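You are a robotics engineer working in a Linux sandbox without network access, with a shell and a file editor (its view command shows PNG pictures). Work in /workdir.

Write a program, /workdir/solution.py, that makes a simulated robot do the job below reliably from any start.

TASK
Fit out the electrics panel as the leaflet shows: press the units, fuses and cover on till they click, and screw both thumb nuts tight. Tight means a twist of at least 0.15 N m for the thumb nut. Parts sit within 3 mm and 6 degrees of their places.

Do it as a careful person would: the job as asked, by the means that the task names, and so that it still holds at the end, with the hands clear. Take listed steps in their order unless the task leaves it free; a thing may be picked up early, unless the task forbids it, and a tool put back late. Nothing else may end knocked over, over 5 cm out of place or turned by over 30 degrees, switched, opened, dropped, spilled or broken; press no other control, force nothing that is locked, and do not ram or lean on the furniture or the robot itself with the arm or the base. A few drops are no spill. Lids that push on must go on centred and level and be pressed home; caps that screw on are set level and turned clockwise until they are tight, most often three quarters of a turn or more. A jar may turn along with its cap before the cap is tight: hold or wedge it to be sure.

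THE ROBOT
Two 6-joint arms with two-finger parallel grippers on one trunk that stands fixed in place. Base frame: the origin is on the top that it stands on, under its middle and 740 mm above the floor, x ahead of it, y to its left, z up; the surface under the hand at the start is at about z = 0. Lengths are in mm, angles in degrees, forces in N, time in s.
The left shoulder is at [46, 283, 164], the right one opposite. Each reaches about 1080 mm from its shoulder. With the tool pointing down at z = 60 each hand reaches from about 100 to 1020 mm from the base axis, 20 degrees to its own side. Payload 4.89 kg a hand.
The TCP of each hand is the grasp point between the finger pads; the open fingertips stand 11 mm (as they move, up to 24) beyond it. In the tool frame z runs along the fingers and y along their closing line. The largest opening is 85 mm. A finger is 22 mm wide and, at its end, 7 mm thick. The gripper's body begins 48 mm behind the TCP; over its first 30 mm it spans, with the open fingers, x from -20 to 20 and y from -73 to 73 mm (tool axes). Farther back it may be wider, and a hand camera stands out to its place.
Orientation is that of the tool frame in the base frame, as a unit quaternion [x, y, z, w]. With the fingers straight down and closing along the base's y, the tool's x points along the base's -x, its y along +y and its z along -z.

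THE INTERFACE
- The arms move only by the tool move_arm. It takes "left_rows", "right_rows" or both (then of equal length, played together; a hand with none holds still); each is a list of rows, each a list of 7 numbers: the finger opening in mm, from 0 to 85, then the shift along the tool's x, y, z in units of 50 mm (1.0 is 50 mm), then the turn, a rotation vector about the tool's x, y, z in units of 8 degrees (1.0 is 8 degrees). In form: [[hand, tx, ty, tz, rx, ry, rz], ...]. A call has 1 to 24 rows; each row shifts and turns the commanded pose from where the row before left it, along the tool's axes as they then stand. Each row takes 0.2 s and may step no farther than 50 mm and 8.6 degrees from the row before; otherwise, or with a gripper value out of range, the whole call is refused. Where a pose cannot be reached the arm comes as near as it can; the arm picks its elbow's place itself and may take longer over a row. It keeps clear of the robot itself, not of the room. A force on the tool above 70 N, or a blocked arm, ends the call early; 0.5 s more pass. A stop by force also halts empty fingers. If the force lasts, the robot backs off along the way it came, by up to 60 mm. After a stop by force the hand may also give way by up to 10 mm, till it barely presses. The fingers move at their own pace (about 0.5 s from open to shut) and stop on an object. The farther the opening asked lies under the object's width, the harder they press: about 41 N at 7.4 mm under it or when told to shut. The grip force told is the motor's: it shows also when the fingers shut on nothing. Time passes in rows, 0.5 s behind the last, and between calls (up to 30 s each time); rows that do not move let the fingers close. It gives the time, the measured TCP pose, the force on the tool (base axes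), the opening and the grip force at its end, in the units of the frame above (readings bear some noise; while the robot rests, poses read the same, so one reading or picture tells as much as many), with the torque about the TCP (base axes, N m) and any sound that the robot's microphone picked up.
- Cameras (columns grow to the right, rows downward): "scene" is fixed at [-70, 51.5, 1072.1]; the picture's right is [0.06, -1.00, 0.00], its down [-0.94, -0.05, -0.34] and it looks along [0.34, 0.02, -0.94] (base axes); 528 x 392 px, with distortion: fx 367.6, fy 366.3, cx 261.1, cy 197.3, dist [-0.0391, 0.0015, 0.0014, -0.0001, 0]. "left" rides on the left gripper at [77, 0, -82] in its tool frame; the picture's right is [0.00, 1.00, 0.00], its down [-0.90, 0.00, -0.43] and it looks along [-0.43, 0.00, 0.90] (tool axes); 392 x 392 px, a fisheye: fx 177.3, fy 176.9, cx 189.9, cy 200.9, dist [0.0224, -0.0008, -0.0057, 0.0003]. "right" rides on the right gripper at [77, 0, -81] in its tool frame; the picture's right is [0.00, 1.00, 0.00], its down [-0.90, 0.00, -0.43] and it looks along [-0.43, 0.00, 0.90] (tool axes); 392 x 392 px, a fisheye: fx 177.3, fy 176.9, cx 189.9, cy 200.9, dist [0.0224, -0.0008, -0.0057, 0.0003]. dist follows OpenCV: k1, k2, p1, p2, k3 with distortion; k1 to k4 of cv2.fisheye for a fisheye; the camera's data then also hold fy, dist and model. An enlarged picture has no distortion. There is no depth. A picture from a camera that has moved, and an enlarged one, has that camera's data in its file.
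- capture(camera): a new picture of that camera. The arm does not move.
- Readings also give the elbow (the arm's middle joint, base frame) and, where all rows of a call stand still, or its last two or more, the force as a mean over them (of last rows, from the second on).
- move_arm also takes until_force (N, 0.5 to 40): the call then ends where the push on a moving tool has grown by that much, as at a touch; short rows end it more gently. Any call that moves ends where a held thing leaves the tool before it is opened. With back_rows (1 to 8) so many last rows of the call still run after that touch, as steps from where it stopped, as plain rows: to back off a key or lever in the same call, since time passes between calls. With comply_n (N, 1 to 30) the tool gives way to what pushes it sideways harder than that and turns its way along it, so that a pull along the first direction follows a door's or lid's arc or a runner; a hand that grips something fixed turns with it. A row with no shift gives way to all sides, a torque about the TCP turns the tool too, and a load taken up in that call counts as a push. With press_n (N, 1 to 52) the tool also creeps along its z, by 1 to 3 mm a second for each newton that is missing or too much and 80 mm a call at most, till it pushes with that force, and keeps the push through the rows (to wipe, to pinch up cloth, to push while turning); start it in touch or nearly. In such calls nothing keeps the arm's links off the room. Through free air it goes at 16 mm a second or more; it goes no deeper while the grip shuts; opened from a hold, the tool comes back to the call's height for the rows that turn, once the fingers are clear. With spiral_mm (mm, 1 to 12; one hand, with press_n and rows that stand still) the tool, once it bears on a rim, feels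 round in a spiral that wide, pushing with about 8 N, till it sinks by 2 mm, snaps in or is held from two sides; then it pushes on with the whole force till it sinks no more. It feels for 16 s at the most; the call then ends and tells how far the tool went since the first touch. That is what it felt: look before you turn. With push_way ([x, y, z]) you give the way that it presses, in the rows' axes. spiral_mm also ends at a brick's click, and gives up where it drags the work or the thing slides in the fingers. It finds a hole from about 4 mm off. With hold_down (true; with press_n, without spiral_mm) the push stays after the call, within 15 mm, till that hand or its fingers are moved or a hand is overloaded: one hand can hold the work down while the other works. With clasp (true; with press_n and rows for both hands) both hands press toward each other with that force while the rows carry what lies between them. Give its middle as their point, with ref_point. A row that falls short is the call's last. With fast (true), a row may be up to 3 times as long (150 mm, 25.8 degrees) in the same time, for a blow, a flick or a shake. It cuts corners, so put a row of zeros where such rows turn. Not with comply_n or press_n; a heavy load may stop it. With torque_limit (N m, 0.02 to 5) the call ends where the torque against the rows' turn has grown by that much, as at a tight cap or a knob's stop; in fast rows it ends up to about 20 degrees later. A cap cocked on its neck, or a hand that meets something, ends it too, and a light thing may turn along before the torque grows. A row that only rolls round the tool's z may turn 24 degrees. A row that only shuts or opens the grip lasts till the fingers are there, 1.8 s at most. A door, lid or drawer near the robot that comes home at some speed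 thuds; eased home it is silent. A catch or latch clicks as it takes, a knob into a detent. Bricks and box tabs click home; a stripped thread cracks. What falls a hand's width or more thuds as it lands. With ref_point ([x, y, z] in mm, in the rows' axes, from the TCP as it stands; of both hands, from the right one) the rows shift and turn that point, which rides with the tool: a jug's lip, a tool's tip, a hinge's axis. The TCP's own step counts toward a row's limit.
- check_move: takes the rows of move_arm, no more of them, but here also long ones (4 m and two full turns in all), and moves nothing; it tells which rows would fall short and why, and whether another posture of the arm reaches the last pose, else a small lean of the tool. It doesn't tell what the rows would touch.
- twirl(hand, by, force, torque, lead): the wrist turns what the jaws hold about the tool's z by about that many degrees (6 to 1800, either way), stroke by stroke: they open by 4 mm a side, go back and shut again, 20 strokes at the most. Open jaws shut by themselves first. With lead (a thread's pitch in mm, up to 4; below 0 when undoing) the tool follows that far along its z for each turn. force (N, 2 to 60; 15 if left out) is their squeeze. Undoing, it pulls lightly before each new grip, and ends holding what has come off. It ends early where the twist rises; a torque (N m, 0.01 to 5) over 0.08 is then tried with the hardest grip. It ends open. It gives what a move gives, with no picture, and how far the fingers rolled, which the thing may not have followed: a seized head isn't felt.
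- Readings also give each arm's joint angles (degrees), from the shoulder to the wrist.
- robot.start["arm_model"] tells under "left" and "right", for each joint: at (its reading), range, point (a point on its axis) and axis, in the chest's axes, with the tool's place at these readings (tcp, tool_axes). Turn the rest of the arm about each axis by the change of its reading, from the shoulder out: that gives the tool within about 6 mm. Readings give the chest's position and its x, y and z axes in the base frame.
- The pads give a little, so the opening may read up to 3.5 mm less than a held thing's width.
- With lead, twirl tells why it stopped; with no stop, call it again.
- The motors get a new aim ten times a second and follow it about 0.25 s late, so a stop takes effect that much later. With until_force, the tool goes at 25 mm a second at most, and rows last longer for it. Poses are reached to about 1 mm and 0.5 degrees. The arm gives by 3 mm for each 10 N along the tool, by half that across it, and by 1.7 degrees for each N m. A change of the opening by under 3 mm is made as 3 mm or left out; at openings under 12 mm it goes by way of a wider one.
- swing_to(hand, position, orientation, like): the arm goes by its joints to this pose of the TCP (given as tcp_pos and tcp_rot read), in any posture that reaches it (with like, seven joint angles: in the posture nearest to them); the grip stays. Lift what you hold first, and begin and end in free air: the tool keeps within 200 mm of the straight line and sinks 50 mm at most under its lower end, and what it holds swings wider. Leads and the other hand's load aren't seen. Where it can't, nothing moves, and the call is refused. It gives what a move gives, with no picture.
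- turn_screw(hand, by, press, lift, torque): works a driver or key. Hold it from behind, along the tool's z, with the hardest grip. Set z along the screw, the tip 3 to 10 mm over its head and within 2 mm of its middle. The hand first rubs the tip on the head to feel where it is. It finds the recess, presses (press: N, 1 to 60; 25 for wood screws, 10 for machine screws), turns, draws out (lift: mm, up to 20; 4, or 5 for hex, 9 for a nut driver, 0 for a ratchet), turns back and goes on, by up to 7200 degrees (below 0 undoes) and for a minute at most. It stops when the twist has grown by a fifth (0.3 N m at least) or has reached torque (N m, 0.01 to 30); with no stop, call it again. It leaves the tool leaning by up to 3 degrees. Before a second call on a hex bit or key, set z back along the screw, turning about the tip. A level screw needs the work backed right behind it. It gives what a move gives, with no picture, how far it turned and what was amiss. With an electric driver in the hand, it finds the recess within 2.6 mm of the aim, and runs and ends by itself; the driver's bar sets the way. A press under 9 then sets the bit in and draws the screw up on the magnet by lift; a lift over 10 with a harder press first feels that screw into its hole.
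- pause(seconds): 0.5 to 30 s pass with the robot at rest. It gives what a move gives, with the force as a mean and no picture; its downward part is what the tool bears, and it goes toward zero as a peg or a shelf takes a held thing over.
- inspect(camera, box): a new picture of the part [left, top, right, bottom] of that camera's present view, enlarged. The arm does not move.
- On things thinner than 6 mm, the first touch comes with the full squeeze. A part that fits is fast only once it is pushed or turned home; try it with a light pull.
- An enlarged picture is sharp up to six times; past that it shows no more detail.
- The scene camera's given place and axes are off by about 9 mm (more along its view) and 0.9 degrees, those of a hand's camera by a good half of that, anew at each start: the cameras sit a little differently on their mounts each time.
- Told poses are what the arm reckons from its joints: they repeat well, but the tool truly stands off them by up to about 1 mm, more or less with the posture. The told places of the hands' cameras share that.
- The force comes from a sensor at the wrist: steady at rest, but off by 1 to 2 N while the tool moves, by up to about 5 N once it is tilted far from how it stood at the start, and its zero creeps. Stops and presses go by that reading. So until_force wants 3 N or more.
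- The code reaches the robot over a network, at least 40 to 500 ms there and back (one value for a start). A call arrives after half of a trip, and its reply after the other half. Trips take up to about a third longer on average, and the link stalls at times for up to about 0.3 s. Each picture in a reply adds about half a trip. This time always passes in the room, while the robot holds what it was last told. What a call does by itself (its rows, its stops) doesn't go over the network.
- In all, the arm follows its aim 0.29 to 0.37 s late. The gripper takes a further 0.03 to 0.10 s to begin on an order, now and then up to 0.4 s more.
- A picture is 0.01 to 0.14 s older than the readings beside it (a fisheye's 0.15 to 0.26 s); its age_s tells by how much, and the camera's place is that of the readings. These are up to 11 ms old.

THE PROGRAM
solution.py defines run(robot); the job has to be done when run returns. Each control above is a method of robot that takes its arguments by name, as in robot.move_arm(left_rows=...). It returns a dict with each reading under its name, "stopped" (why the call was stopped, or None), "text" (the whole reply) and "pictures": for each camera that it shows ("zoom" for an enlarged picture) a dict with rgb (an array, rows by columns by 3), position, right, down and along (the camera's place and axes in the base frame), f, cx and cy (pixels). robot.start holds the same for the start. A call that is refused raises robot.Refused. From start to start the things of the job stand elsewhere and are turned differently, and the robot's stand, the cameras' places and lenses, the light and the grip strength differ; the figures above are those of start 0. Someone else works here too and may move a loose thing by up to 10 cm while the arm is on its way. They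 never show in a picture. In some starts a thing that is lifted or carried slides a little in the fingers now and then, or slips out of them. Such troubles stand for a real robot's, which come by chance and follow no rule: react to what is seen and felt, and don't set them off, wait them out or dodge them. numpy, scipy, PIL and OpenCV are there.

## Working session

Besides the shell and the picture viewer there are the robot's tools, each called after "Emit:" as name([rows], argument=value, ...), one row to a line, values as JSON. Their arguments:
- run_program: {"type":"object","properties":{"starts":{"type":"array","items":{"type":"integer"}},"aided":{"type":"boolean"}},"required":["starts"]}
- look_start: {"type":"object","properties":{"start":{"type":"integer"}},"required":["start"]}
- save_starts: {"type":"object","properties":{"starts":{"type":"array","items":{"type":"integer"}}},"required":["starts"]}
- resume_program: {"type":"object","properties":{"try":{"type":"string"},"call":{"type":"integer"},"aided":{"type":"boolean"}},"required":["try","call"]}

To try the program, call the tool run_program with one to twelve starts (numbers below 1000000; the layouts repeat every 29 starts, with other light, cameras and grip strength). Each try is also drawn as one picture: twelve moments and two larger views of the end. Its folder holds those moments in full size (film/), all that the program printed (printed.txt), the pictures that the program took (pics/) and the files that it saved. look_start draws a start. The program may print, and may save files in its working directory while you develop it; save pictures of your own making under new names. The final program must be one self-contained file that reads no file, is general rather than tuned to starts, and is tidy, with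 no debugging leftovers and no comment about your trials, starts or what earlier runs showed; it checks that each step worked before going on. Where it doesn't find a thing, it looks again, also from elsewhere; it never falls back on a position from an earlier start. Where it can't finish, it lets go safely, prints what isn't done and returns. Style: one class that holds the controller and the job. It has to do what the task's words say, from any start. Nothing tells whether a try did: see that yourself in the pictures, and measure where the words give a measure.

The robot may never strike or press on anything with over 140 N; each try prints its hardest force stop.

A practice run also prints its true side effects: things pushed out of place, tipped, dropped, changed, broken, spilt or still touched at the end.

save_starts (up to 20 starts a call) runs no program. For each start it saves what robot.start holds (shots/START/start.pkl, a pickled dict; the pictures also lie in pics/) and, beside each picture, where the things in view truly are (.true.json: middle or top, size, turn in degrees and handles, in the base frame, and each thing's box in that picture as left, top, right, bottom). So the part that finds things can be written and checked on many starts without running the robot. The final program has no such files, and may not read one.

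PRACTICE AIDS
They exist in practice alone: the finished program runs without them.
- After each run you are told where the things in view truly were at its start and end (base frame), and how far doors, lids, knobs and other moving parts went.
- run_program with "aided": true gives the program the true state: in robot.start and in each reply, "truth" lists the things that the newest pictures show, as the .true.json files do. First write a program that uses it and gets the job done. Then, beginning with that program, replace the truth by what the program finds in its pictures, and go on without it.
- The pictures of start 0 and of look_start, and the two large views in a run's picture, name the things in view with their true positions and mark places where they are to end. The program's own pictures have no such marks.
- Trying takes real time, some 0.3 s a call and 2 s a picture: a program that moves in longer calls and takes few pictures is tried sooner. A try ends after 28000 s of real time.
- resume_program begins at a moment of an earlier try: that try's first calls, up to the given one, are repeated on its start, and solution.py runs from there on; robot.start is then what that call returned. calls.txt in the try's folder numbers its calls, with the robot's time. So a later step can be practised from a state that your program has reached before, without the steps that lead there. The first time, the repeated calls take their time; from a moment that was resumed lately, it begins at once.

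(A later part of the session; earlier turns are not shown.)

Emit:
run_program(starts=[101,294,276,241,259,218,282], aided=true)

```text
start 101: the program ran to its end; ended at 1962 s after 961 calls; force stops 0; side effects: none; picture: runs/062_start101/film.png
truly, at the start (base frame, mm): bike battery middle [441.0, 276.0, 58.0], turned 84.0 degrees; battery clamp bar middle [348.0, 217.0, 26.0], turned -90.0 degrees; thumb nut middle [217.0, 69.0, 19.0], turned 28.0 degrees; thumb nut middle [204.0, 335.0, 10.0], turned 19.0 degrees; red blade fuse middle [142.0, 293.0, 3.0], turned -151.0 degrees; blue blade fuse middle [158.0, 368.0, 3.0], turned 75.0 degrees; yellow blade fuse middle [221.0, -131.0, 15.0], turned 39.0 degrees; green blade fuse middle [131.0, 49.0, 3.0], turned 118.0 degrees; fuse cover middle [128.0, -201.0, 13.0], turned -54.0 degrees; ignition unit middle [481.0, -312.0, 24.0], turned 166.0 degrees; finned regulator middle [357.0, -435.0, 18.0], turned 170.0 degrees; starter relay middle [368.0, -302.0, 26.0], turned 7.0 degrees; flasher can middle [374.0, -368.0, 27.0], turned -103.0 degrees; electrics leaflet middle [633.0, 13.0, 133.0], turned -90.0 degrees; electrics panel middle [363.0, -45.0, 76.0], turned -90.0 degrees; electrics board middle [343.0, -45.0, 11.0], turned -90.0 degrees
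truly, at the end (base frame, mm): bike battery middle [531.0, 15.0, 42.0], turned -90.0 degrees; battery clamp bar middle [348.0, 217.0, 26.0], turned -90.0 degrees; thumb nut middle [217.0, 69.0, 19.0], turned 28.0 degrees; thumb nut middle [204.0, 335.0, 10.0], turned 19.0 degrees; yellow blade fuse middle [315.0, 15.0, 49.0], turned 90.0 degrees; fuse cover middle [315.0, 27.0, 51.0], turned 90.0 degrees; ignition unit middle [421.0, -130.0, 61.0], turned 90.0 degrees; finned regulator middle [367.0, -130.0, 57.0], turned 90.0 degrees; starter relay middle [311.0, -85.0, 54.0], turned 90.0 degrees; flasher can middle [311.0, -150.0, 57.0], turned -90.0 degrees; blue work shirt middle [351.0, 493.0, 48.0], its own corners (two of the hem, then the upper outer ends) [[342.0, 587.0, 8.0], [370.0, 483.0, 6.0], [220.0, 573.0, 16.0], [410.0, 563.0, 5.0]], the middle of its top edge [318.0, 382.0, 8.0], 12% lying open; orange washing basket middle [328.0, 485.0, 43.0], turned -90.0 degrees
battery: the left hand was stopped: stopped in row 4 (left hand): the held thing left the tool; the commanded pose is now the measured one
Not done: battery, clamp bar, thumb nut, thumb nut

start 294: the program ran to its end; ended at 2567 s after 1068 calls; force stops 0; side effects: none; picture: runs/062_start294/film.png
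truly, at the start (base frame, mm): bike battery middle [441.0, 261.0, 58.0], turned 146.0 degrees; battery clamp bar middle [348.0, 217.0, 26.0], turned -90.0 degrees; thumb nut middle [205.0, 125.0, 19.0], turned -116.0 degrees; thumb nut middle [128.0, 186.0, 7.0], turned -15.0 degrees; red blade fuse middle [243.0, 59.0, 15.0], turned -40.0 degrees; blue blade fuse middle [217.0, -33.0, 15.0], turned 9.0 degrees; yellow blade fuse middle [310.0, 353.0, 3.0], turned -126.0 degrees; green blade fuse middle [131.0, 221.0, 3.0], turned -107.0 degrees; fuse cover middle [233.0, -310.0, 25.0], turned -90.0 degrees; ignition unit middle [485.0, -291.0, 24.0], turned 172.0 degrees; finned regulator middle [517.0, -389.0, 20.0], turned -11.0 degrees; starter relay middle [348.0, -307.0, 26.0], turned 71.0 degrees; flasher can middle [377.0, -451.0, 22.0], turned -76.0 degrees; electrics leaflet middle [626.0, -37.0, 133.0], turned -92.0 degrees; electrics panel middle [363.0, -45.0, 76.0], turned -90.0 degrees; electrics board middle [343.0, -45.0, 11.0], turned -90.0 degrees
truly, at the end (base frame, mm): bike battery middle [414.0, 11.0, 77.0], turned -90.0 degrees; battery clamp bar middle [413.0, 10.0, 121.0], turned 90.0 degrees; thumb nut middle [413.0, 81.0, 132.0], turned 122.0 degrees; thumb nut middle [413.0, -61.0, 132.0], turned -64.0 degrees; red blade fuse middle [315.0, 63.0, 49.0], turned 90.0 degrees; blue blade fuse middle [316.0, 39.0, 49.0], turned -90.0 degrees; yellow blade fuse middle [315.0, 15.0, 49.0], turned 90.0 degrees; green blade fuse middle [316.0, -9.0, 49.0], turned 90.0 degrees; fuse cover middle [315.0, 27.0, 51.0], turned -90.0 degrees; ignition unit middle [422.0, -130.0, 61.0], turned -90.0 degrees; finned regulator middle [367.0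, -130.0, 57.0], turned -90.0 degrees; starter relay middle [311.0, -85.0, 54.0], turned -180.0 degrees; flasher can middle [311.0, -150.0, 57.0], turned 90.0 degrees; blue work shirt middle [374.0, 490.0, 48.0], its own corners (two of the hem, then the upper outer ends) [[365.0, 585.0, 8.0], [393.0, 480.0, 6.0], [243.0, 569.0, 16.0], [434.0, 560.0, 5.0]], the middle of its top edge [341.0, 379.0, 8.0], 12% lying open; orange washing basket middle [351.0, 482.0, 43.0], turned -90.0 degrees
flasher: the right hand was stopped: stopped in row 14 (right hand): the held thing left the tool; the commanded pose is now the measured one
flasher: it was not made out from close by
flasher: it was not made out from close by
yellow fuse: the left hand was stopped: stopped in row 13 (left hand): the held thing left the tool; the commanded pose is now the measured one
yellow fuse: it was not made out from close by
The panel is fitted out.

start 276: the program ran to its end; ended at 1860 s after 843 calls; force stops 0; side effects: none; picture: runs/062_start276/film.png
truly, at the start (base frame, mm): bike battery middle [452.0, 281.0, 58.0], turned 129.0 degrees; battery clamp bar middle [348.0, 217.0, 26.0], turned -90.0 degrees; thumb nut middle [157.0, 262.0, 7.0], turned -100.0 degrees; thumb nut middle [211.0, -89.0, 19.0], turned 108.0 degrees; red blade fuse middle [155.0, 210.0, 3.0], turned 72.0 degrees; blue blade fuse middle [211.0, 67.0, 15.0], turned -59.0 degrees; yellow blade fuse middle [183.0, 142.0, 9.0], turned -172.0 degrees; green blade fuse middle [134.0, -68.0, 3.0], turned -116.0 degrees; fuse cover middle [233.0, -310.0, 25.0], turned -90.0 degrees; ignition unit middle [394.0, -245.0, 24.0], turned -73.0 degrees; finned regulator middle [425.0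, -408.0, 25.0], turned 84.0 degrees; starter relay middle [479.0, -313.0, 26.0], turned -122.0 degrees; flasher can middle [406.0, -344.0, 27.0], turned 6.0 degrees; electrics leaflet middle [632.0, -41.0, 133.0], turned -91.0 degrees; electrics panel middle [363.0, -45.0, 76.0], turned -90.0 degrees
truly, at the end (base frame, mm): bike battery middle [413.0, 10.0, 77.0], turned 90.0 degrees; battery clamp bar middle [413.0, 10.0, 121.0], turned -90.0 degrees; thumb nut middle [413.0, 81.0, 132.0], turned -64.0 degrees; thumb nut middle [413.0, -61.0, 132.0], turned -85.0 degrees; red blade fuse middle [315.0, 63.0, 49.0], turned 90.0 degrees; blue blade fuse middle [315.0, 39.0, 49.0], turned -90.0 degrees; yellow blade fuse middle [315.0, 15.0, 49.0], turned -90.0 degrees; green blade fuse middle [315.0, -9.0, 49.0], turned -89.0 degrees; fuse cover middle [315.0, 27.0, 51.0], turned -90.0 degrees; ignition unit middle [421.0, -130.0, 61.0], turned -90.0 degrees; finned regulator middle [367.0, -130.0, 57.0], turned 90.0 degrees; starter relay middle [311.0, -85.0, 54.0], turned 0.0 degrees; flasher can middle [311.0, -150.0, 57.0], turned -90.0 degrees; blue work shirt middle [342.0, 498.0, 48.0], its own corners (two of the hem, then the upper outer ends) [[337.0, 592.0, 8.0], [361.0, 487.0, 6.0], [214.0, 581.0, 16.0], [404.0, 565.0, 5.0]], the middle of its top edge [306.0, 387.0, 8.0], 12% lying open; orange washing basket middle [319.0, 490.0, 43.0], turned -92.0 degrees
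The panel is fitted out.

start 241: the program ran to its end; ended at 2622 s after 1133 calls; force stops 0; side effects: none; picture: runs/062_start241/film.png
truly, at the start (base frame, mm): bike battery middle [429.0, 243.0, 58.0], turned -176.0 degrees; battery clamp bar middle [298.0, 217.0, 26.0], turned -90.0 degrees; thumb nut middle [185.0, 31.0, 19.0], turned 13.0 degrees; thumb nut middle [180.0, 320.0, 19.0], turned 81.0 degrees; red blade fuse middle [126.0, 200.0, 3.0], turned 7.0 degrees; blue blade fuse middle [209.0, 232.0, 15.0], turned 14.0 degrees; yellow blade fuse middle [82.0, 9.0, 3.0], turned -173.0 degrees; green blade fuse middle [149.0, 35.0, 15.0], turned -10.0 degrees; fuse cover middle [230.0, -227.0, 25.0], turned -8.0 degrees; ignition unit middle [437.0, -245.0, 24.0], turned 2.0 degrees; finned regulator middle [461.0, -342.0, 21.0], turned -135.0 degrees; starter relay middle [338.0, -292.0, 26.0], turned -29.0 degrees; flasher can middle [331.0, -385.0, 27.0], turned -67.0 degrees; electrics leaflet middle [576.0, -14.0, 133.0], turned -92.0 degrees; electrics panel middle [313.0, -45.0, 76.0], turned -90.0 degrees; electrics board middle [293.0, -45.0, 11.0], turned -90.0 degrees
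truly, at the end (base frame, mm): bike battery middle [362.0, 10.0, 77.0], turned -91.0 degrees; battery clamp bar middle [363.0, 10.0, 121.0], turned -90.0 degrees; thumb nut middle [363.0, 81.0, 132.0], turned -47.0 degrees; thumb nut middle [363.0, -61.0, 132.0], turned -77.0 degrees; blue blade fuse middle [265.0, 39.0, 49.0], turned -90.0 degrees; green blade fuse middle [265.0, -9.0, 49.0], turned -90.0 degrees; fuse cover middle [265.0, 27.0, 51.0], turned -90.0 degrees; ignition unit middle [371.0, -130.0, 61.0], turned -90.0 degrees; finned regulator middle [317.0, -130.0, 57.0], turned -89.0 degrees; starter relay middle [261.0, -85.0, 54.0], turned -180.0 degrees; flasher can middle [261.0, -150.0, 57.0], turned -90.0 degrees; blue work shirt middle [375.0, 494.0, 48.0], its own corners (two of the hem, then the upper outer ends) [[364.0, 588.0, 8.0], [395.0, 484.0, 6.0], [242.0, 570.0, 16.0], [433.0, 566.0, 5.0]], the middle of its top edge [345.0, 382.0, 8.0], 12% lying open; orange washing basket middle [353.0, 486.0, 43.0], turned -88.0 degrees
blue fuse: it is no longer where it was
blue fuse: it was not made out from close by
yellow fuse: the left hand was stopped: stopped in row 12 (left hand): the held thing left the tool; the commanded pose is now the measured one
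yellow fuse: it is no longer where it was
yellow fuse: it is no longer where it was
yellow fuse: it is no longer where it was
yellow fuse: it is no longer where it was
The panel is fitted out.

start 259: the program ran to its end; ended at 1795 s after 843 calls; force stops 0; side effects: none; picture: runs/062_start259/film.png
truly, at the start (base frame, mm): bike battery middle [490.0, 267.0, 58.0], turned 48.0 degrees; battery clamp bar middle [348.0, 217.0, 26.0], turned -90.0 degrees; thumb nut middle [192.0, 80.0, 19.0], turned -116.0 degrees; thumb nut middle [137.0, 269.0, 7.0], turned -167.0 degrees; red blade fuse middle [178.0, -1.0, 3.0], turned 65.0 degrees; blue blade fuse middle [109.0, -15.0, 3.0], turned 164.0 degrees; yellow blade fuse middle [176.0, 118.0, 3.0], turned -91.0 degrees; green blade fuse middle [225.0, 316.0, 15.0], turned 94.0 degrees; fuse cover middle [154.0, -206.0, 19.0], turned -115.0 degrees; ignition unit middle [513.0, -316.0, 20.0], turned 90.0 degrees; finned regulator middle [438.0, -365.0, 35.0], turned -90.0 degrees; starter relay middle [344.0, -229.0, 26.0], turned -26.0 degrees; flasher can middle [337.0, -546.0, 15.0], turned -108.0 degrees; blue work shirt middle [490.0, 478.0, 48.0], its own corners (two of the hem, then the upper outer ends) [[489.0, 572.0, 8.0], [509.0, 466.0, 6.0], [366.0, 566.0, 16.0], [555.0, 543.0, 5.0]], the middle of its top edge [450.0, 369.0, 8.0], 12% lying open; orange washing basket middle [467.0, 471.0, 43.0], turned -94.0 degrees; electrics leaflet middle [624.0, -49.0, 133.0], turned -91.0 degrees
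truly, at the end (base frame, mm): bike battery middle [414.0, 11.0, 77.0], turned -90.0 degrees; battery clamp bar middle [413.0, 10.0, 121.0], turned -90.0 degrees; thumb nut middle [413.0, 81.0, 132.0], turned -99.0 degrees; thumb nut middle [413.0, -61.0, 132.0], turned -64.0 degrees; red blade fuse middle [315.0, 63.0, 49.0], turned 90.0 degrees; yellow blade fuse middle [315.0, 15.0, 49.0], turned -90.0 degrees; green blade fuse middle [315.0, -9.0, 49.0], turned -90.0 degrees; fuse cover middle [315.0, 27.0, 51.0], turned -91.0 degrees; ignition unit middle [421.0, -130.0, 61.0], turned -90.0 degrees; finned regulator middle [367.0, -130.0, 57.0], turned 90.0 degrees; starter relay middle [311.0, -85.0, 54.0], turned -90.0 degrees; flasher can middle [311.0, -150.0, 57.0], turned -90.0 degrees; blue work shirt middle [490.0, 478.0, 48.0], its own corners (two of the hem, then the upper outer ends) [[489.0, 572.0, 8.0], [509.0, 466.0, 6.0], [366.0, 566.0, 16.0], [555.0, 543.0, 5.0]], the middle of its top edge [450.0, 369.0, 8.0], 12% lying open; orange washing basket middle [467.0, 471.0, 43.0], turned -94.0 degrees
red fuse: it was not made out from close by
The panel is fitted out.

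start 218: the program ran to its end; ended at 2078 s after 875 calls; force stops 0; side effects: none; picture: runs/062_start218/film.png
truly, at the start (base frame, mm): bike battery middle [452.0, 281.0, 58.0], turned 129.0 degrees; battery clamp bar middle [348.0, 217.0, 26.0], turned -90.0 degrees; thumb nut middle [157.0, 262.0, 7.0], turned -100.0 degrees; thumb nut middle [211.0, -89.0, 19.0], turned 108.0 degrees; red blade fuse middle [155.0, 210.0, 3.0], turned 72.0 degrees; blue blade fuse middle [211.0, 67.0, 15.0], turned -59.0 degrees; yellow blade fuse middle [183.0, 142.0, 9.0], turned -172.0 degrees; green blade fuse middle [134.0, -68.0, 3.0], turned -116.0 degrees; fuse cover middle [233.0, -310.0, 25.0], turned -90.0 degrees; ignition unit middle [394.0, -245.0, 24.0], turned -73.0 degrees; finned regulator middle [425.0, -408.0, 25.0], turned 84.0 degrees; starter relay middle [479.0, -313.0, 26.0], turned -122.0 degrees; flasher can middle [406.0, -344.0, 27.0], turned 6.0 degrees; electrics leaflet middle [632.0, -41.0, 133.0], turned -91.0 degrees; electrics panel middle [363.0, -45.0, 76.0], turned -90.0 degrees
truly, at the end (base frame, mm): bike battery middle [412.0, 11.0, 77.0], turned -90.0 degrees; battery clamp bar middle [413.0, 10.0, 121.0], turned -90.0 degrees; thumb nut middle [413.0, -61.0, 132.0], turned -141.0 degrees; thumb nut middle [413.0, 81.0, 132.0], turned -110.0 degrees; red blade fuse middle [314.0, 63.0, 49.0], turned 90.0 degrees; blue blade fuse middle [315.0, 39.0, 49.0], turned 90.0 degrees; yellow blade fuse middle [315.0, 15.0, 49.0], turned -90.0 degrees; green blade fuse middle [315.0, -9.0, 49.0], turned -90.0 degrees; fuse cover middle [315.0, 27.0, 51.0], turned -90.0 degrees; ignition unit middle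 [421.0, -130.0, 61.0], turned -90.0 degrees; finned regulator middle [367.0, -130.0, 57.0], turned -90.0 degrees; starter relay middle [311.0, -85.0, 54.0], turned -90.0 degrees; flasher can middle [311.0, -150.0, 57.0], turned 90.0 degrees; blue work shirt middle [342.0, 498.0, 48.0], its own corners (two of the hem, then the upper outer ends) [[337.0, 592.0, 8.0], [361.0, 487.0, 6.0], [214.0, 581.0, 16.0], [404.0, 565.0, 5.0]], the middle of its top edge [306.0, 387.0, 8.0], 12% lying open; orange washing basket middle [319.0, 490.0, 43.0], turned -92.0 degrees
The panel is fitted out.

start 282: the program ran to its end; ended at 1979 s after 893 calls; force stops 0; side effects: none; picture: runs/062_start282/film.png
truly, at the start (base frame, mm): bike battery middle [435.0, 350.0, 58.0], turned 73.0 degrees; battery clamp bar middle [348.0, 317.0, 26.0], turned -90.0 degrees; thumb nut middle [212.0, 114.0, 19.0], turned -177.0 degrees; red blade fuse middle [148.0, 58.0, 3.0], turned 91.0 degrees; blue blade fuse middle [265.0, 340.0, 15.0], turned -109.0 degrees; yellow blade fuse middle [96.0, 208.0, 3.0], turned 159.0 degrees; green blade fuse middle [255.0, 250.0, 15.0], turned 96.0 degrees; fuse cover middle [175.0, -120.0, 22.0], turned 55.0 degrees; ignition unit middle [455.0, -115.0, 29.0], turned -1.0 degrees; finned regulator middle [378.0, -240.0, 25.0], turned 22.0 degrees; starter relay middle [486.0, -196.0, 26.0], turned -54.0 degrees; flasher can middle [554.0, -298.0, 15.0], turned 144.0 degrees; electrics leaflet middle [620.0, 54.0, 133.0], turned -87.0 degrees; blue work shirt middle [298.0, 602.0, 46.0], its own corners (two of the hem, then the upper outer ends) [[288.0, 699.0, 8.0], [318.0, 594.0, 6.0], [165.0, 679.0, 16.0],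 [358.0, 676.0, 5.0]], the middle of its top edge [266.0, 490.0, 8.0], 12% lying open; orange washing basket middle [278.0, 597.0, 43.0], turned -89.0 degrees
truly, at the end (base frame, mm): bike battery middle [412.0, 109.0, 78.0], turned -90.0 degrees; battery clamp bar middle [413.0, 110.0, 121.0], turned 90.0 degrees; thumb nut middle [413.0, 181.0, 132.0], turned 28.0 degrees; thumb nut middle [413.0, 39.0, 132.0], turned -21.0 degrees; blue blade fuse middle [314.0, 139.0, 49.0], turned -90.0 degrees; green blade fuse middle [315.0, 91.0, 49.0], turned 90.0 degrees; fuse cover middle [315.0, 127.0, 51.0], turned 90.0 degrees; ignition unit middle [421.0, -30.0, 61.0], turned 90.0 degrees; finned regulator middle [367.0, -30.0, 57.0], turned -90.0 degrees; starter relay middle [311.0, 15.0, 54.0], turned -90.0 degrees; flasher can middle [311.0, -50.0, 57.0], turned 90.0 degrees; blue work shirt middle [298.0, 602.0, 46.0], its own corners (two of the hem, then the upper outer ends) [[288.0, 699.0, 8.0], [318.0, 594.0, 6.0], [165.0, 679.0, 16.0], [358.0, 676.0, 5.0]], the middle of its top edge [266.0, 490.0, 8.0], 12% lying open; orange washing basket middle [278.0, 597.0, 43.0], turned -89.0 degrees
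blue fuse: the fingers did not shut on it
blue fuse: there is no clear way for the left hand
thumb nut: it was not made out from close by
tighten: the nut did not get tight
The panel is fitted out.
```

```bash
cd /workdir; awk '/----- battery/{f=1} f' runs/062_start101/log.txt | grep -v saved | cut -c1-190 | head -50; echo; for s in 294 241 282; do echo == $s; grep -n "TROUBLE\|STOP\|spot\|NONE" runs/062_start$s/log.txt | cut -c1-170; done
```

```text
[653 1281s] ----- battery
[662 1300s] exam battery left q0.87 [442. 277.  59.] err [0.7 0.9 1.3] tilt 0.7/0 v80
[665 1304s] plan left True -0.24 46 [ 0.   0.  47.6] [  0.1  -0.  -10. ] 248
[667 1305s] pre battery left b0.53 [-1.5 -0.3  0. ] [ 0.1 -0.1 -0.4] err [ 0.2 -0.5  1.3] tilt 0.6/0 v81
[670 1310s] close_on off [ 1.1 -0.1 -0.9  0.3 -0.3  0.2] F [-0.8  0.6  1.2] M [-0.09, -0.12, 0.0] op 59.9 []
[675 1316s] held battery left b0.55 [ 0.7 -0.1  0.9] [ 0.4 -0.2  0.5] err [-0.3 -1.1  1. ] tilt 0.4/0 v82
[678] STOP moved electrics leaflet [633.0, 13.0, 133.0] [647.0, 13.0, 133.0]
[678 1326s] STOP stopped in row 4 (left hand): the held thing left the tool; the commanded pose is now the measured one [] thud ['insert', 'bring', 'slide', 'travel']
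[678 1326s] TROUBLE RuntimeError('the left hand was stopped: stopped in row 4 (left hand): the held thing left the tool; the commanded pose is now the measured one') | advance insert bring s
[679] STOP moved electrics leaflet [647.0, 13.0, 133.0] [654.0, 12.0, 133.0]
[692 1343s] compared 8 cmp83
[692 1343s] spot battery NONE
[699 1361s] spot battery 0.45 [529.7  19.1  55.4] err 14
[705 1371s] exam battery left q0.65 [532.  15.  45.] err [0.5 0.2 2.8] tilt 120.3/121 v84
[705 1371s] drag left [542.5  18.2 106.8] [  0.   0. -10.] [ -1.1 330.    0.    0.    0.    0. ]
[717 1407s] dragged off [   0.1 -329.1   -4.8   -0.3   -0.4   -0.6] F [-2.8  2.9  3.4] M [-0.14, -0.1, 0.03] op 0.0 ['the force on the tool changed by as much as was asked']
[727 1427s] exam battery left q0.64 [532.  15.  45.] err [0.6 0.  3. ] tilt 120.2/121 v85
[727 1427s] drag left [541.4  19.2 108. ] [  0.   0. -10.] [ -1.1 330.    0.    0.    0.    0. ]
[732 1445s] dragged off [   1.6 -330.4   -3.9   -0.2   -0.1   -0.1] F [-1.5  1.6  3.5] M [-0.21, -0.2, 0.01] op 0.0 []
[741 1461s] spot battery 0.58 [532.3  13.9  48.9] err 7
[749 1482s] exam battery left q0.64 [532.  14.  45.] err [ 0.6 -0.6  3.3] tilt 120.3/121 v86
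[749 1482s] drag left [535.5  16.7 106.1] [  0.   0. -10.] [ -1.1 330.    0.    0.    0.    0. ]
[754 1498s] dragged off [   0.8 -331.1   -4.6   -0.1   -0.1    0. ] F [-0.8  0.8  1.9] M [-0.13, -0.09, 0.04] op 0.0 []
[764 1515s] spot battery 0.59 [530.   15.5  45.3] err 3
[770 1526s] exam battery left q0.62 [532.  15.  45.] err [ 0.8 -0.3  3.2] tilt 120.8/121 v87
[770 1526s] drag left [542.5  19.2 109.7] [  0.   0. -10.] [ -1.1 330.    0.    0.    0.    0. ]
[779 1548s] dragged off [   1.  -329.4   -3.5   -0.8   -0.6   -0.8] F [-1.6  1.9  1.7] M [-0.17, -0.13, 0.0] op 0.0 ['the force on the tool changed by as much as was asked']
[788 1565s] exam battery left q0.64 [532.  15.  45.] err [0.5 0.  2.9] tilt 120.2/121 v88
[788 1565s] drag left [536.3  12.7 103.1] [  0.   0. -10.] [ -1.1 330.    0.    0.    0.    0. ]
[793 1582s] dragged off [   0.8 -330.6   -4.2    0.5    0.    -0. ] F [-1.8  1.3  3.4] M [-0.19, -0.22, 0.01] op 0.0 []
[802 1597s] spot battery 0.44 [530.5  16.2  42.9] err 2
[808 1612s] exam battery left q0.64 [532.  15.  45.] err [ 0.7 -0.   3. ] tilt 120.2/121 v89
[808 1612s] drag left [540.9   9.4 107.6] [  0.   0. -10.] [ -1.1 330.    0.    0.    0.    0. ]
[817 1635s] dragged off [   0.8 -329.4   -2.6   -0.7   -0.3   -0.5] F [-2.4  2.   2.4] M [-0.13, -0.12, 0.02] op 0.0 ['the force on the tool changed by as much as was asked']
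[826 1649s] exam battery left q0.64 [531.  15.  45.] err [0.5 0.2 2.9] tilt 120.1/121 v90
[826 1649s] drag left [539.   13.9 107.2] [  0.   0. -10.] [ -1.1 330.    0.    0.    0.    0. ]
[831 1668s] dragged off [   0.8 -330.7   -4.2   -0.2   -0.    -0. ] F [-1.8  1.7  3.4] M [-0.2, -0.21, 0.01] op 0.0 []
[841 1688s] spot battery 0.61 [531.4  14.7  55.9] err 14
[847 1698s] exam battery left q0.63 [532.  14.  45.] err [ 0.7 -0.6  3.1] tilt 120.6/121 v91
[847 1698s] drag left [540.9  15.3 109. ] [  0.   0. -10.] [ -1.1 330.    0.    0.    0.    0. ]
[857 1729s] dragged off [   0.6 -328.9   -4.4   -1.3   -0.1   -0.1] F [-2.7  2.2  3. ] M [-0.11, -0.08, 0.01] op 0.0 ['the force on the tool changed by as much as was asked']
[867 1747s] exam battery left q0.62 [532.  15.  45.] err [ 1.  -0.3  3.2] tilt 120.4/121 v92
[867 1747s] drag left [542.5  15.  107.1] [  0.   0. -10.] [ -1.1 330.    0.    0.    0.    0. ]
[876 1772s] dragged off [   1.5 -329.7   -4.3   -0.8    0.3   -0.2] F [-3.5  3.1  2.9] M [-0.18, -0.13, -0.02] op 0.0 ['the force on the tool changed by as much as was asked']
[885 1786s] exam battery left q0.62 [532.  15.  45.] err [ 0.7 -0.3  3.1] tilt 120.7/121 v93
[885 1786s] drag left [543.7  15.1 108.1] [  0.   0. -10.] [ -1.1 330.    0.    0.    0.    0. ]
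[890 1802s] dragged off [   1.2 -330.1   -4.8    0.     0.     0. ] F [-1.4  1.9  3.7] M [-0.22, -0.14, 0.01] op 0.0 []
[900 1822s] spot battery 0.63 [531.5  13.5  47.3] err 6
[906 1832s] exam battery left q0.62 [532.  14.  45.] err [ 0.8 -0.5  3. ] tilt 120.5/121 v94
[906 1832s] drag left [535.4  14.5 104.8] [  0.   0. -10.] [ -1.1 330.    0.    0.    0.    0. ]

== 294
55:[193 399s] STOP stopped in row 14 (right hand): the held thing left the tool; the commanded pose is now the measured one [] thud ['advance', 'hand_over', 'go', 'travel
56:[193 399s] TROUBLE RuntimeError('the right hand was stopped: stopped in row 14 (right hand): the held thing left the tool; the commanded pose is now the measured one')
58:[200 412s] spot flasher 0.73 [ 687.1 -284.6   16.9] err 11
64:[224 492s] exam flasher NONE
65:[224 492s] TROUBLE RuntimeError('it was not made out from close by') | advance examine 
67:[230 505s] spot flasher 1.0 [ 675.1 -293.    12.8] err 3
73:[253 559s] exam flasher NONE
74:[253 559s] TROUBLE RuntimeError('it was not made out from close by') | advance examine 
76:[260 575s] spot flasher 1.05 [ 676.2 -296.2   15.9] err 1
207:[677 1490s] STOP stopped in row 13 (left hand): the held thing left the tool; the commanded pose is now the measured one [] thud ['advance', 'hand_over', 'go', 'trave
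208:[677 1490s] TROUBLE RuntimeError('the left hand was stopped: stopped in row 13 (left hand): the held thing left the tool; the commanded pose is now the measured one')
211:[690 1506s] spot yellow fuse 0.51 [190.9   2.4  23.5] err 81
213:[697 1525s] exam yellow fuse NONE
214:[697 1525s] TROUBLE RuntimeError('it was not made out from close by') | advance examine 
216:[704 1540s] spot yellow fuse 0.86 [112.5  -0.6   2.6] err 1
== 241
126:[393 823s] TROUBLE RuntimeError('it is no longer where it was') | advance pick take 
128:[400 836s] exam blue fuse NONE
129:[400 836s] TROUBLE RuntimeError('it was not made out from close by') | advance examine 
131:[406 849s] spot blue fuse 1.06 [242.1 272.8  16.1] err 2
167:[514 1067s] STOP stopped in row 12 (left hand): the held thing left the tool; the commanded pose is now the measured one [] thud ['advance', 'put_down', 'go', 'travel
168:[514 1067s] TROUBLE RuntimeError('the left hand was stopped: stopped in row 12 (left hand): the held thing left the tool; the commanded pose is now the measured one')
171:[529 1090s] spot yellow fuse NONE
172:[535 1107s] spot yellow fuse 1.07 [461.4  34.    3.8] err 1
176:[548] STOP moved electrics leaflet [576.0, -14.0, 133.0] [578.0, -13.0, 133.0]
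203:[653 1365s] TROUBLE RuntimeError('it is no longer where it was') | advance pick take 
208:[666 1390s] TROUBLE RuntimeError('it is no longer where it was') | advance pick take 
213:[679 1417s] TROUBLE RuntimeError('it is no longer where it was') | advance pick take 
232:[745 1547s] TROUBLE RuntimeError('it is no longer where it was') | advance pick take 
== 282
125:[391 709s] TROUBLE RuntimeError('the fingers did not shut on it') | advance pick take close_on 
134:[416 749s] TROUBLE RuntimeError('there is no clear way for the left hand') | advance hand_over go 
266:[771 1533s] exam thumb nut NONE
267:[771 1533s] TROUBLE RuntimeError('it was not made out from close by') | advance examine 
269:[777 1546s] spot thumb nut 0.92 [207.1 434.3   8.5] err 2
308:[875 1924s] TROUBLE RuntimeError('the nut did not get tight') | tighten 
```

```bash
cd /workdir/dev; sed -n 62,392p src/o_hold.py
```

```text
    def hands_for(self, point):
        """Both hands, first the one that is better placed to work at the point."""
        reaches = {hand: np.linalg.norm(point[:2] - ARM_BASE[:2] * [1, SIDE[hand]]) for hand in HANDS}
        return sorted(HANDS, key=lambda hand: reaches[hand] + 1000 * (reaches[hand] < 270))

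    def arm_worth(self, hand, poses, solids, other=None):
        """How well the arm takes the tool to all these poses: less near joint ends and near things."""
        joints = [solve_arm(hand, T) for T in poses]
        if any(q is None for q in joints) or np.ptp(joints, axis=0).max() > 70:
            return -np.inf
        room = self.room(hand, joints, NO_BALLS, solids, other).min()
        spare = np.minimum(joints - JOINT_RANGE[:, 0], JOINT_RANGE[:, 1] - joints).min()
        return -np.inf if room < 8 or spare < 3 else min(room, 30) / 30 + min(spare, 25) / 50 - 1.5

    def finger_room(self, part, hold, tools):
        """The gaps from the fingers, as they let go at these poses on the panel, to all that is fitted earlier."""
        earlier = itertools.takewhile(lambda other: other is not part, self.parts)
        solids = PANEL.solids + BOARD[:2] + [s for other in earlier for s in placed(other.shape.solids, other.seat)]
        return separation(fingers(hold.width + RELEASE, hold.width), tools, solids)

    def limit_bites(self, part):
        """Works out how deep the fingers may take the part from above and still have room at its place."""
        bites = np.arange(2, 34, 0.5)
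        for hold in part.holds:
            top = part.shape.size[2] / 2 + tip_reach(hold.width)
            grasps = np.array([frame(Z * (top - bite), -Z, np.cross(hold.axis, -Z)) for bite in bites])
            free = np.array([self.finger_room(part, hold, part.seat @ turned @ grasps)
                             for turned in part.turns[:4]]) > 0.3
            free = free.all(0) if part.name == "thumb nut" else free.any(0)
            hold.deepest = bites[np.argmin(np.r_[free, False]) - 1] - 1.5 if free[0] else 0

    def seatings(self, part, hand, hold, grasp, slack=0.0):
        """Yields the part's poses on the panel at which the hand can seat it when held like this, with their worths."""
        if can_fit_by(part, hold, grasp[None], slack)[0]:
            seats = part.seat @ np.array(part.turns)
            solids = self.obstacles(but=part, near=(apply(self.panel[hand], part.seat[:3, 3]), 400))
            for seat, gap in zip(seats, self.finger_room(part, hold, seats @ grasp)):
                T = self.panel[hand] @ seat @ grasp
                worth = self.arm_worth(hand, [T, moved(T, 60 * Z)], solids) if gap > 0.2 - slack / 2 else -np.inf
                if worth > -np.inf:
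                    yield worth + min(gap, 3) / 4, seat

    def best_seating(self, part):
        """How the held part is best set on the panel; None if it cannot be."""
        options = self.seatings(part, part.hand, part.hold, inverse(part.in_hand), slack=3.0)
        return max(options, key=lambda option: option[0], default=(0, None))[1]

    def floors(self, solids, below=PANEL_TOP + 1):
        """The mat, the board and the panel as far as their tops are below a height, and the other solids."""
        flat = [np.ptp(s.corners[..., :2], axis=(0, 1)).min() > 175 and s.corners[..., 2].max() < below for s in solids]
        return list(itertools.compress(solids, flat)), list(itertools.compress(solids, np.logical_not(flat)))

    def floors_under(self, part, solids):
        """The floors that the part rests on, set to the height at which it was seen to, and the other solids."""
        floors, others = self.floors(solids, min(apply(part.pose, part.shape.hull)[:, 2].min() + 5, PANEL_TOP + 1))
        gap = separation(part.shape.solids, part.pose[None], floors)[0]
        return placed(floors, pose(Z * gap * (abs(gap) < 3))), others

    def open_for(self, part, hold, grasps, floors, others):
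        """For each grasp: the best opening to come with, what the room for it is worth, and the gap to the floor."""
        tools, openings = part.pose @ grasps, [w for w in hold.width + np.array([14, 9, 6]) if w <= 85]
        above = np.array([separation(fingers(w, hold.width), tools, floors) for w in openings])
        beside = np.array([np.minimum(separation(fingers(w, hold.width), tools, others) + 0.5,
                                      separation(gripper(w), grasps, part.shape.solids))
                           for w in openings]) * (above > 0.4)
        best = beside.max(0)
        worth = np.where(best > 1.5, 0.6 * np.log(best.clip(1, 6) / 6), -np.inf)
        return np.array(openings)[beside.argmax(0)], worth, above[-1]

    def grasps_on(self, part, floors, others):
        """Yields grasps by the part's faces: those that it can be fitted by at once, and those to pass it on from."""
        down = -part.pose[2, :3]
        for hold in holds_of(part, unit(np.cross(Z, down) + 1e-6 * X), 6):
            if abs(hold.axis @ down) > (0.7 if hold.breadth else 0.45):
                continue
            steepest = unit(down - hold.axis * (hold.axis @ down))
            square = max([Z, -Z, np.cross(Z, hold.axis), np.cross(hold.axis, Z)], key=lambda way: way @ down)
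            leans = [turn(hold.axis * angle) @ steepest for angle in (0, 12, -12, 25, -25)]
            for way in [square] + [way for way in leans if angle_between(way, square) > 7]:
                if angle_between(way, down) > 50:
                    continue
                g = grasps_of(part, hold, way, centred=angle_between(way, -Z) < 1 and not hold.breadth)
                worth = g.worth - angle_between(way, down) / 60 - min(angle_between(way, square), 30) / 40
                keep = np.flatnonzero(separation(gripper(hold.width), part.pose @ g.tools, floors) > 0.4)
                keep = keep[np.argsort(-worth[keep] - can_fit_by(part, hold, g.tools[keep]))[:70]]
                if not len(keep):
                    continue
                openings, room, above = self.open_for(part, hold, g.tools[keep], floors, others)
                worth = worth[keep] + room - self.random.uniform(0, 0.4 * part.snags)
                onward = np.maximum(onward_worth(part, hold, g.tools[keep]), -3) - 1
                at_once = np.where(can_fit_by(part, hold, g.tools[keep]), worth, -np.inf)
                for direct, total in ((True, at_once), (False, worth + onward)):
                    for i in np.argsort(-total)[:4]:
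                        yield Record(worth=total[i], hold=hold, grasp=g.tools[keep[i]], opening=openings[i],
                                     above=above[i], direct=direct)

    def plan_pick(self, part, hands):
        """Yields the grasps that a hand can come to, the best first."""
        solids, around = self.obstacles(but=part), self.obstacles(but=part, near=(part.pose[:3, 3], 220))
        floors, others = self.floors_under(part, around)
        close = [s for s in others if gaps(part.pose[:3, 3], [s]) < part.radius + 90]
        options = [Record(**{**vars(g), "worth": g.worth - 0.3 * rank, "hand": hand, "grasp": g.grasp @ flip})
                   for g in self.grasps_on(part, floors, close) if g.worth > -np.inf
                   for rank, hand in enumerate(hands) for flip in (np.eye(4), HALF_TURN)]
        checked = []
        for option in sorted(options, key=lambda option: -option.worth):
            while checked and max(c.worth for c in checked) > option.worth:
                checked.sort(key=lambda c: c.worth)
                yield checked.pop()
            T = part.pose @ option.grasp
            line = np.array([backed(T, distance) for distance in (0, 25, 50, 90, 130)])
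            option.worth += self.arm_worth(option.hand, [*line[::2], moved(T, 20 * Z)], solids)
            if option.worth > -np.inf:
                whole = gripper(option.opening)
                option.guard = separation(whole, line, GUARDED).min()
                spare = min(separation(whole[-3:], line, around).min() - 6, option.guard,
                            separation(whole, line[1:], others).min() - 2)
                seatings = self.seatings(part, option.hand, option.hold, option.grasp)
                if spare > 0 and (not option.direct or any(seatings)):
                    option.worth -= max(8 - spare, 0) / 12
                    checked.append(option)
        yield from sorted(checked, key=lambda c: -c.worth)

    def ways_to_pick(self, part, hands):
        """The best few grasps. Poor ones are among them only when other things have failed."""
        good = itertools.takewhile(lambda plan: plan.worth > -7 - part.snags / 2, self.plan_pick(part, hands))
        return itertools.islice(good, 20)

    def would_free(self, part, other, T):
        """Whether the part could be picked up if the other one, or it itself, lay at T or (for None) were gone."""
        place, other.pose = other.pose, T
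        freed = any(self.ways_to_pick(part, HANDS))
        other.pose = place
        return freed

    def in_reach(self, hand, T):
        """Asks the robot whether its own guard lets the tool go straight on to T."""
        step = inverse(self.aim[hand]) @ T
        row = np.r_[self.jaws[hand], step[:3, 3] / 50, turn_of(step) / 8].tolist()
        return "fall short" not in self.robot.check_move(**{hand + "_rows": [row]})["text"]

    def pick(self, part, seen_by, may_clear=True):
        """Picks the part up. If there is no way to, it picks up a neighbour that is in the way or drags the part."""
        barred, tries = -np.inf, 0
        for plan in self.ways_to_pick(part, [seen_by, OTHER[seen_by]]):
            if plan.guard < barred + 1.5 or tries > 7:
                continue
            hand, T, tries = plan.hand, part.pose @ plan.grasp, tries + 1
            rise = 22 + tip_reach(plan.hold.width) - apply(inverse(plan.grasp), part.shape.hull)[:, 2].min()
            self.make_room(hand, T[:3, 3])
            line = [backed(T, distance) for distance in np.linspace(rise, max(rise, 130), 4)]
            joints = [solve_arm(hand, T) for T in line]
            if any(q is None for q in joints):
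                continue
            rooms = self.room(hand, joints, hand_balls(plan.opening), self.obstacles(but=part))
            outside = line[np.argmax(rooms.clip(None, 12))]
            try:
                self.go(hand, outside, plan.opening)
            except RuntimeError:
                self.trouble()
                continue
            if self.in_reach(hand, T):
                return self.take(part, plan, line[0], outside)
            barred = min(plan.guard, 12)
        part.snags += 1
        if part.name == "battery" and abs(part.pose[2, 0]) > 0.8 and (plan := self.plan_raising(part)):
            return self.raise_up(part, plan)
        for other in self.neighbours(part, 60) if may_clear and part.snags % 3 else ():
            if self.would_free(part, other, None):
                return self.pick(other, self.examine(other), may_clear=False)
        return self.drag(part, self.plan_drag(part))

    def take(self, part, plan, over, outside):
        """Goes from outside to just over the part, corrects the aim by a picture, grasps the part and lifts it out."""
        hand = plan.hand
        self.say("plan", hand, plan.direct, round(plan.worth, 2), plan.hold.width, plan.grasp[:3, 3], over[:3, 2] * 10, round(plan.guard))
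        self.slide(hand, over, step=25, exact=1.9)
        view = self.look(hand, part.pose[:3, 3], 1.1 * part.radius + 10)
        view.screens += self.screens(part, part.pose[:3, 3])
        found, borne = self.refit(part.shape, part.pose, view, 1.4, (2, 2, 0.1, 0.2, 0.2, 1))
        self.note('pre', part, view, found, borne)
        if borne < 0.35 or np.linalg.norm(difference(found, part.pose)[:3]) > 4:
            self.slide(hand, outside, step=25)
            raise RuntimeError("it is no longer where it was")
        T = found @ plan.grasp
        self.slide(hand, backed(T, np.linalg.norm((over - part.pose @ plan.grasp)[:3, 3]) - 18), exact=1.9)
        part.pose = found
        try:
            self.close_on(hand, part, plan.hold, T, plan.opening, 3.0 if plan.above < 2.5 else 0.0)
            part.picks, part.passes, part.snags = part.picks + 1, 0, 0
            self.slide(hand, moved(self.aim[hand], 12 * Z), step=6)
        finally:
            self.slide(hand, moved(outside, 12 * Z), step=20)
        self.measure_held(part)

    def spot_worth(self, part, point, solids):
        """How well a part could be picked up from the spot: more for room round it, and away from the arms' bases."""
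        walls = [s for s in solids if s.corners[..., 2].max() > point[2] + 1]
        bases = np.linalg.norm(point[:2] - ARM_BASE[:2] * [[1, 1], [1, -1]], axis=1).min()
        room = np.clip(gaps(point + 3 * Z, walls) - part.radius + 10, 1, 80)
        return 1.5 * np.log(room) + min(bases, 330) / 100 + min(bases, 210) / 15

    def stances(self, part, solids):
        """Poses at which the shut fingertips rest on the part, flat or by an edge; roomy and upright ones first."""
        body, shut, count = placed(part.shape.solids, part.pose), gripper(0), 3000
        leans = self.random.choice([0, 0, 14, -14, 24, -24, 33, -33, 40, -40], count)
        under, astray = self.random.uniform(-6, 6, (count, 2)), self.random.uniform(-1, 1, (count, 2)) * part.radius / 3
        tools = np.array([pointing_down((0, 0, 0), self.random.uniform(0, 360)) @ pose(rotation=turn(X * lean))
                          for lean in leans])
        tips = np.c_[under[:, 0], np.where(leans, -6.6 * np.sign(tools[:, 2, 1]), under[:, 1]),
                     np.full(count, tip_reach(0))]
        targets = body[0].corners.mean((0, 1)) + np.c_[astray, np.zeros(count)]
        tools[:, :3, 3] = targets - np.einsum("nij,nj->ni", tools[:, :3, :3], tips)
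        for _ in range(5):
            tools[:, 2, 3] -= separation(shut[:2], tools, body).clip(None, 0)
        room = np.minimum(separation(shut, tools, GUARDED) - 1, separation(shut, tools, solids) - 1.5)
        worth = (room.clip(None, 8) / 8 - np.abs(leans) / 30 - np.abs(under[:, 0]) / 10
                 - np.linalg.norm(astray, axis=1) / 4)
        return np.array([tools[i] for i in np.argsort(-worth) if room[i] > 0][:120])

    def slides(self, part, start, around):
        """Free ways for the part to slide and turn on its ground, as series of motions; those to roomy spots first."""
        centre, floors, options = start[:3, 3], self.floors(around)[0], []
        bearings = np.arange(0, 360, 20) + self.random.uniform(0, 20)
        along_board = turn_of(self.panel["left"])[2] + np.add.outer([0, 90, 180, 270], [-3, 0, 3]).ravel()
        short = itertools.product(bearings, (9, 20, 36, 60, 95), (0, 22, -22, 45, -45, 68, -68, 90))
        long = itertools.product(along_board, (150, 200, 250, 330), [0])
        distances = [gaps(centre, [s]) - part.radius for s in around]
        for bearing, length, angle in itertools.chain(short, long):
            shift = length * turn(Z * bearing) @ X
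            shares = np.linspace(0, 1, max(length // 6, abs(angle) // 4) + 2)
            motions = np.array([pose(centre + share * shift, turn(Z * share * angle)) @ pose(-centre)
                                for share in shares])
            close = [s for s, distance in zip(around, distances) if distance < length + 5]
            room = separation(part.shape.solids, pose(Z) @ motions @ start, close)
            grounds = heights(centre + shares[2:, None] * shift, floors)
            free = room.min() > min(room[0] - 0.5, 0) and room[-1] > 0
            if free and np.ptp(grounds) < 1 and self.in_work_area((centre + shift)[None])[0]:
                worth = self.spot_worth(part, np.r_[(centre + shift)[:2], grounds[-1]], around)
                options.append((worth - length / 100 - abs(angle) / 90 + self.random.normal(0, 0.5), motions))
        return [motions for _, motions in sorted(options, key=lambda option: -option[0])]

    def plan_drag(self, part):
        """A hand, its pose on the part, and motions that take the part to, or toward, where it can be picked up."""
        centre, solids, shut = part.pose[:3, 3], self.obstacles(but=part), gripper(0)
        around = sum(self.floors_under(part, self.obstacles(but=part, near=(centre, 450))), [])
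        slides, stances = self.slides(part, part.pose, around), self.stances(part, around)
        ends = [motions[-1] @ part.pose for motions in slides]
        farthest = sorted(ends, key=lambda T: -np.linalg.norm(T[:3, 3] - centre))[:4]
        onward = (motions[-1] @ T for T in farthest for motions in self.slides(part, T, around)[:25])
        freed = (T for T in itertools.chain(ends[:200], onward) if self.would_free(part, part, T))
        goals = list(itertools.islice(freed, 6))
        left = [min((np.linalg.norm(difference(goal, T) * [1, 1, 1, 0.4, 0.4, 0.4]) for goal in goals), default=0)
                for T in ends]
        for motions in (slides[i] for i in np.argsort(np.round(left), kind="stable") if len(stances)):
            fit = stances
            for motion in motions[::-2]:
                fit = fit[(separation(shut, motion @ fit, GUARDED) > 1)
                          & (separation(shut, motion @ fit, around) > 1.5)]
            for T, hand in itertools.product(fit[:12], self.hands_for(centre)):
                over = np.array([backed(moved(motion @ T, 12 * Z), back) for motion in motions[[0, -1]]
                                 for back in (0, 25, 50, 100)])
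                if (self.arm_worth(hand, [*over[1::2], T, *(motions[::-2] @ T)], solids) > -np.inf
                        and separation(shut, over, GUARDED + around).min() > 1):
                    return Record(hand=hand, tool=T, motions=motions)
        raise RuntimeError("no way was found to grasp it")

    def drag(self, part, plan):
        """Presses lightly on the part with the shut fingertips and draws it along."""
        hand, T, start = plan.hand, plan.tool, part.pose
        self.say("drag", hand, T[:3, 3], T[:3, 2] * 10, difference(plan.motions[-1] @ start, start))
        self.make_room(hand, T[:3, 3])
        self.go(hand, backed(moved(T, 12 * Z), 100), 0)
        self.slide(hand, backed(moved(T, 12 * Z), 10), step=25, exact=1.9)
        self.slide(hand, moved(T, 8 * Z), exact=1.9)
        self.lose(part, start[:3, 3])
        if self.feel(hand, moved(T, -6 * Z), 3, 1):
            touch, heavy = self.aim[hand], part.name == "battery"
            pressing = moved(touch, -(2.2 + 3 * heavy) * Z)
            self.slide(hand, pressing)
            self.follow(hand, list(plan.motions @ pressing), until_force=13 + 5 * heavy)
            part.pose, part.examined = self.tool(hand) @ inverse(touch) @ start, False
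        self.tell(hand, plan.motions[-1] @ T, "dragged")
        self.slide(hand, moved(self.tool(hand), 12 * Z), step=6)
        self.slide(hand, backed(self.aim[hand], 100), step=20)

    def plan_raising(self, battery):
        """A hand, its grasp on a terminal of the battery that lies on its side, and motions that stand it up."""
        centre, out = battery.pose[:3, 3], battery.pose[:3, 2]
        solids, axis = self.obstacles(but=battery), unit(np.cross(out, Z))
        others = self.floors_under(battery, self.obstacles(but=battery, near=(centre, 400)))[1]
        pivot = apply(battery.pose, battery.shape.size / 2 * [-np.sign(battery.pose[2, 0]), 0, -1])
        best, shares = (-np.inf, None), np.linspace(0, 1, 25)
        choices = itertools.product(battery.shape.solids[2:], (1, -1), (0, 15, 30), (-25, 0, 25, 50))
        for terminal, side, lag, slide in choices:
            point = apply(battery.pose, terminal.corners.mean((0, 1)))
            T = backed(frame(point + 8 * out - 3 * Z, turn(axis * -8) @ -Z, side * out), tip_reach(13))
            tilts = np.array([pose(pivot + share * (slide * out + Z), turn(axis * 80 * share)) @ pose(-pivot)
                              for share in shares])
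            motions = tilts @ np.array([pose(point, turn(axis * -lag * share)) @ pose(-point) for share in shares])
            standing = pose(pivot + slide * out + Z, turn(axis * 90)) @ pose(-pivot) @ battery.pose
            tools = np.array([moved(T, 80 * Z), *(motions[::4] @ T), moved(motions[-1] @ T, 40 * Z)])
            stages = np.array([standing, *(tilts[4::4] @ battery.pose)])
            room = min(separation(battery.shape.solids, stages, others).min(),
                       separation(gripper(30), tools, others + GUARDED).min(), 20)
            for hand in HANDS if room > 2 else ():
                reach = min(self.arm_worth(hand, pair, solids) for pair in zip(tools, tools[1:]))
                worth = reach + room / 10 - lag / 30 - abs(slide) / 50 + self.random.normal(0, 0.1 * battery.snags)
                if worth > best[0]:
                    best = (worth, Record(hand=hand, tool=T, motions=motions))
        return best[1]

    def raise_up(self, battery, plan):
        """On its side the battery is too wide for the fingers, so it is stood up by a terminal."""
        hand, T, out = plan.hand, plan.tool, battery.pose[:3, 2]
        self.say("raise", hand, T[:3, 3], T[:3, 2] * 10, T[:3, 0] * 10, difference(plan.motions[-1] @ battery.pose, battery.pose))
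        self.make_room(hand, T[:3, 3])
        self.go(hand, moved(T, 6 * out + 80 * Z), 28)
        self.slide(hand, moved(T, 6 * out + 50 * Z), step=20, exact=1.9)
        self.feel(hand, moved(T, 6 * out), 4, 3)
        self.feel(hand, moved(self.aim[hand], -10 * out), 3, 1)
        self.tell(hand, T, "at terminal")
        self.lose(battery, battery.pose[:3, 3])
        if self.grip(hand, 0) > 8:
            self.tell(hand, T, "gripped")
            self.follow(hand, list(plan.motions @ self.aim[hand]), until_force=25)
            self.tell(hand, plan.motions[-1] @ T, "raised")
        self.grip(hand, 30)
        self.slide(hand, moved(self.tool(hand), 40 * Z), step=10)

    def close_on(self, hand, part, hold, T, opening, beyond):
```

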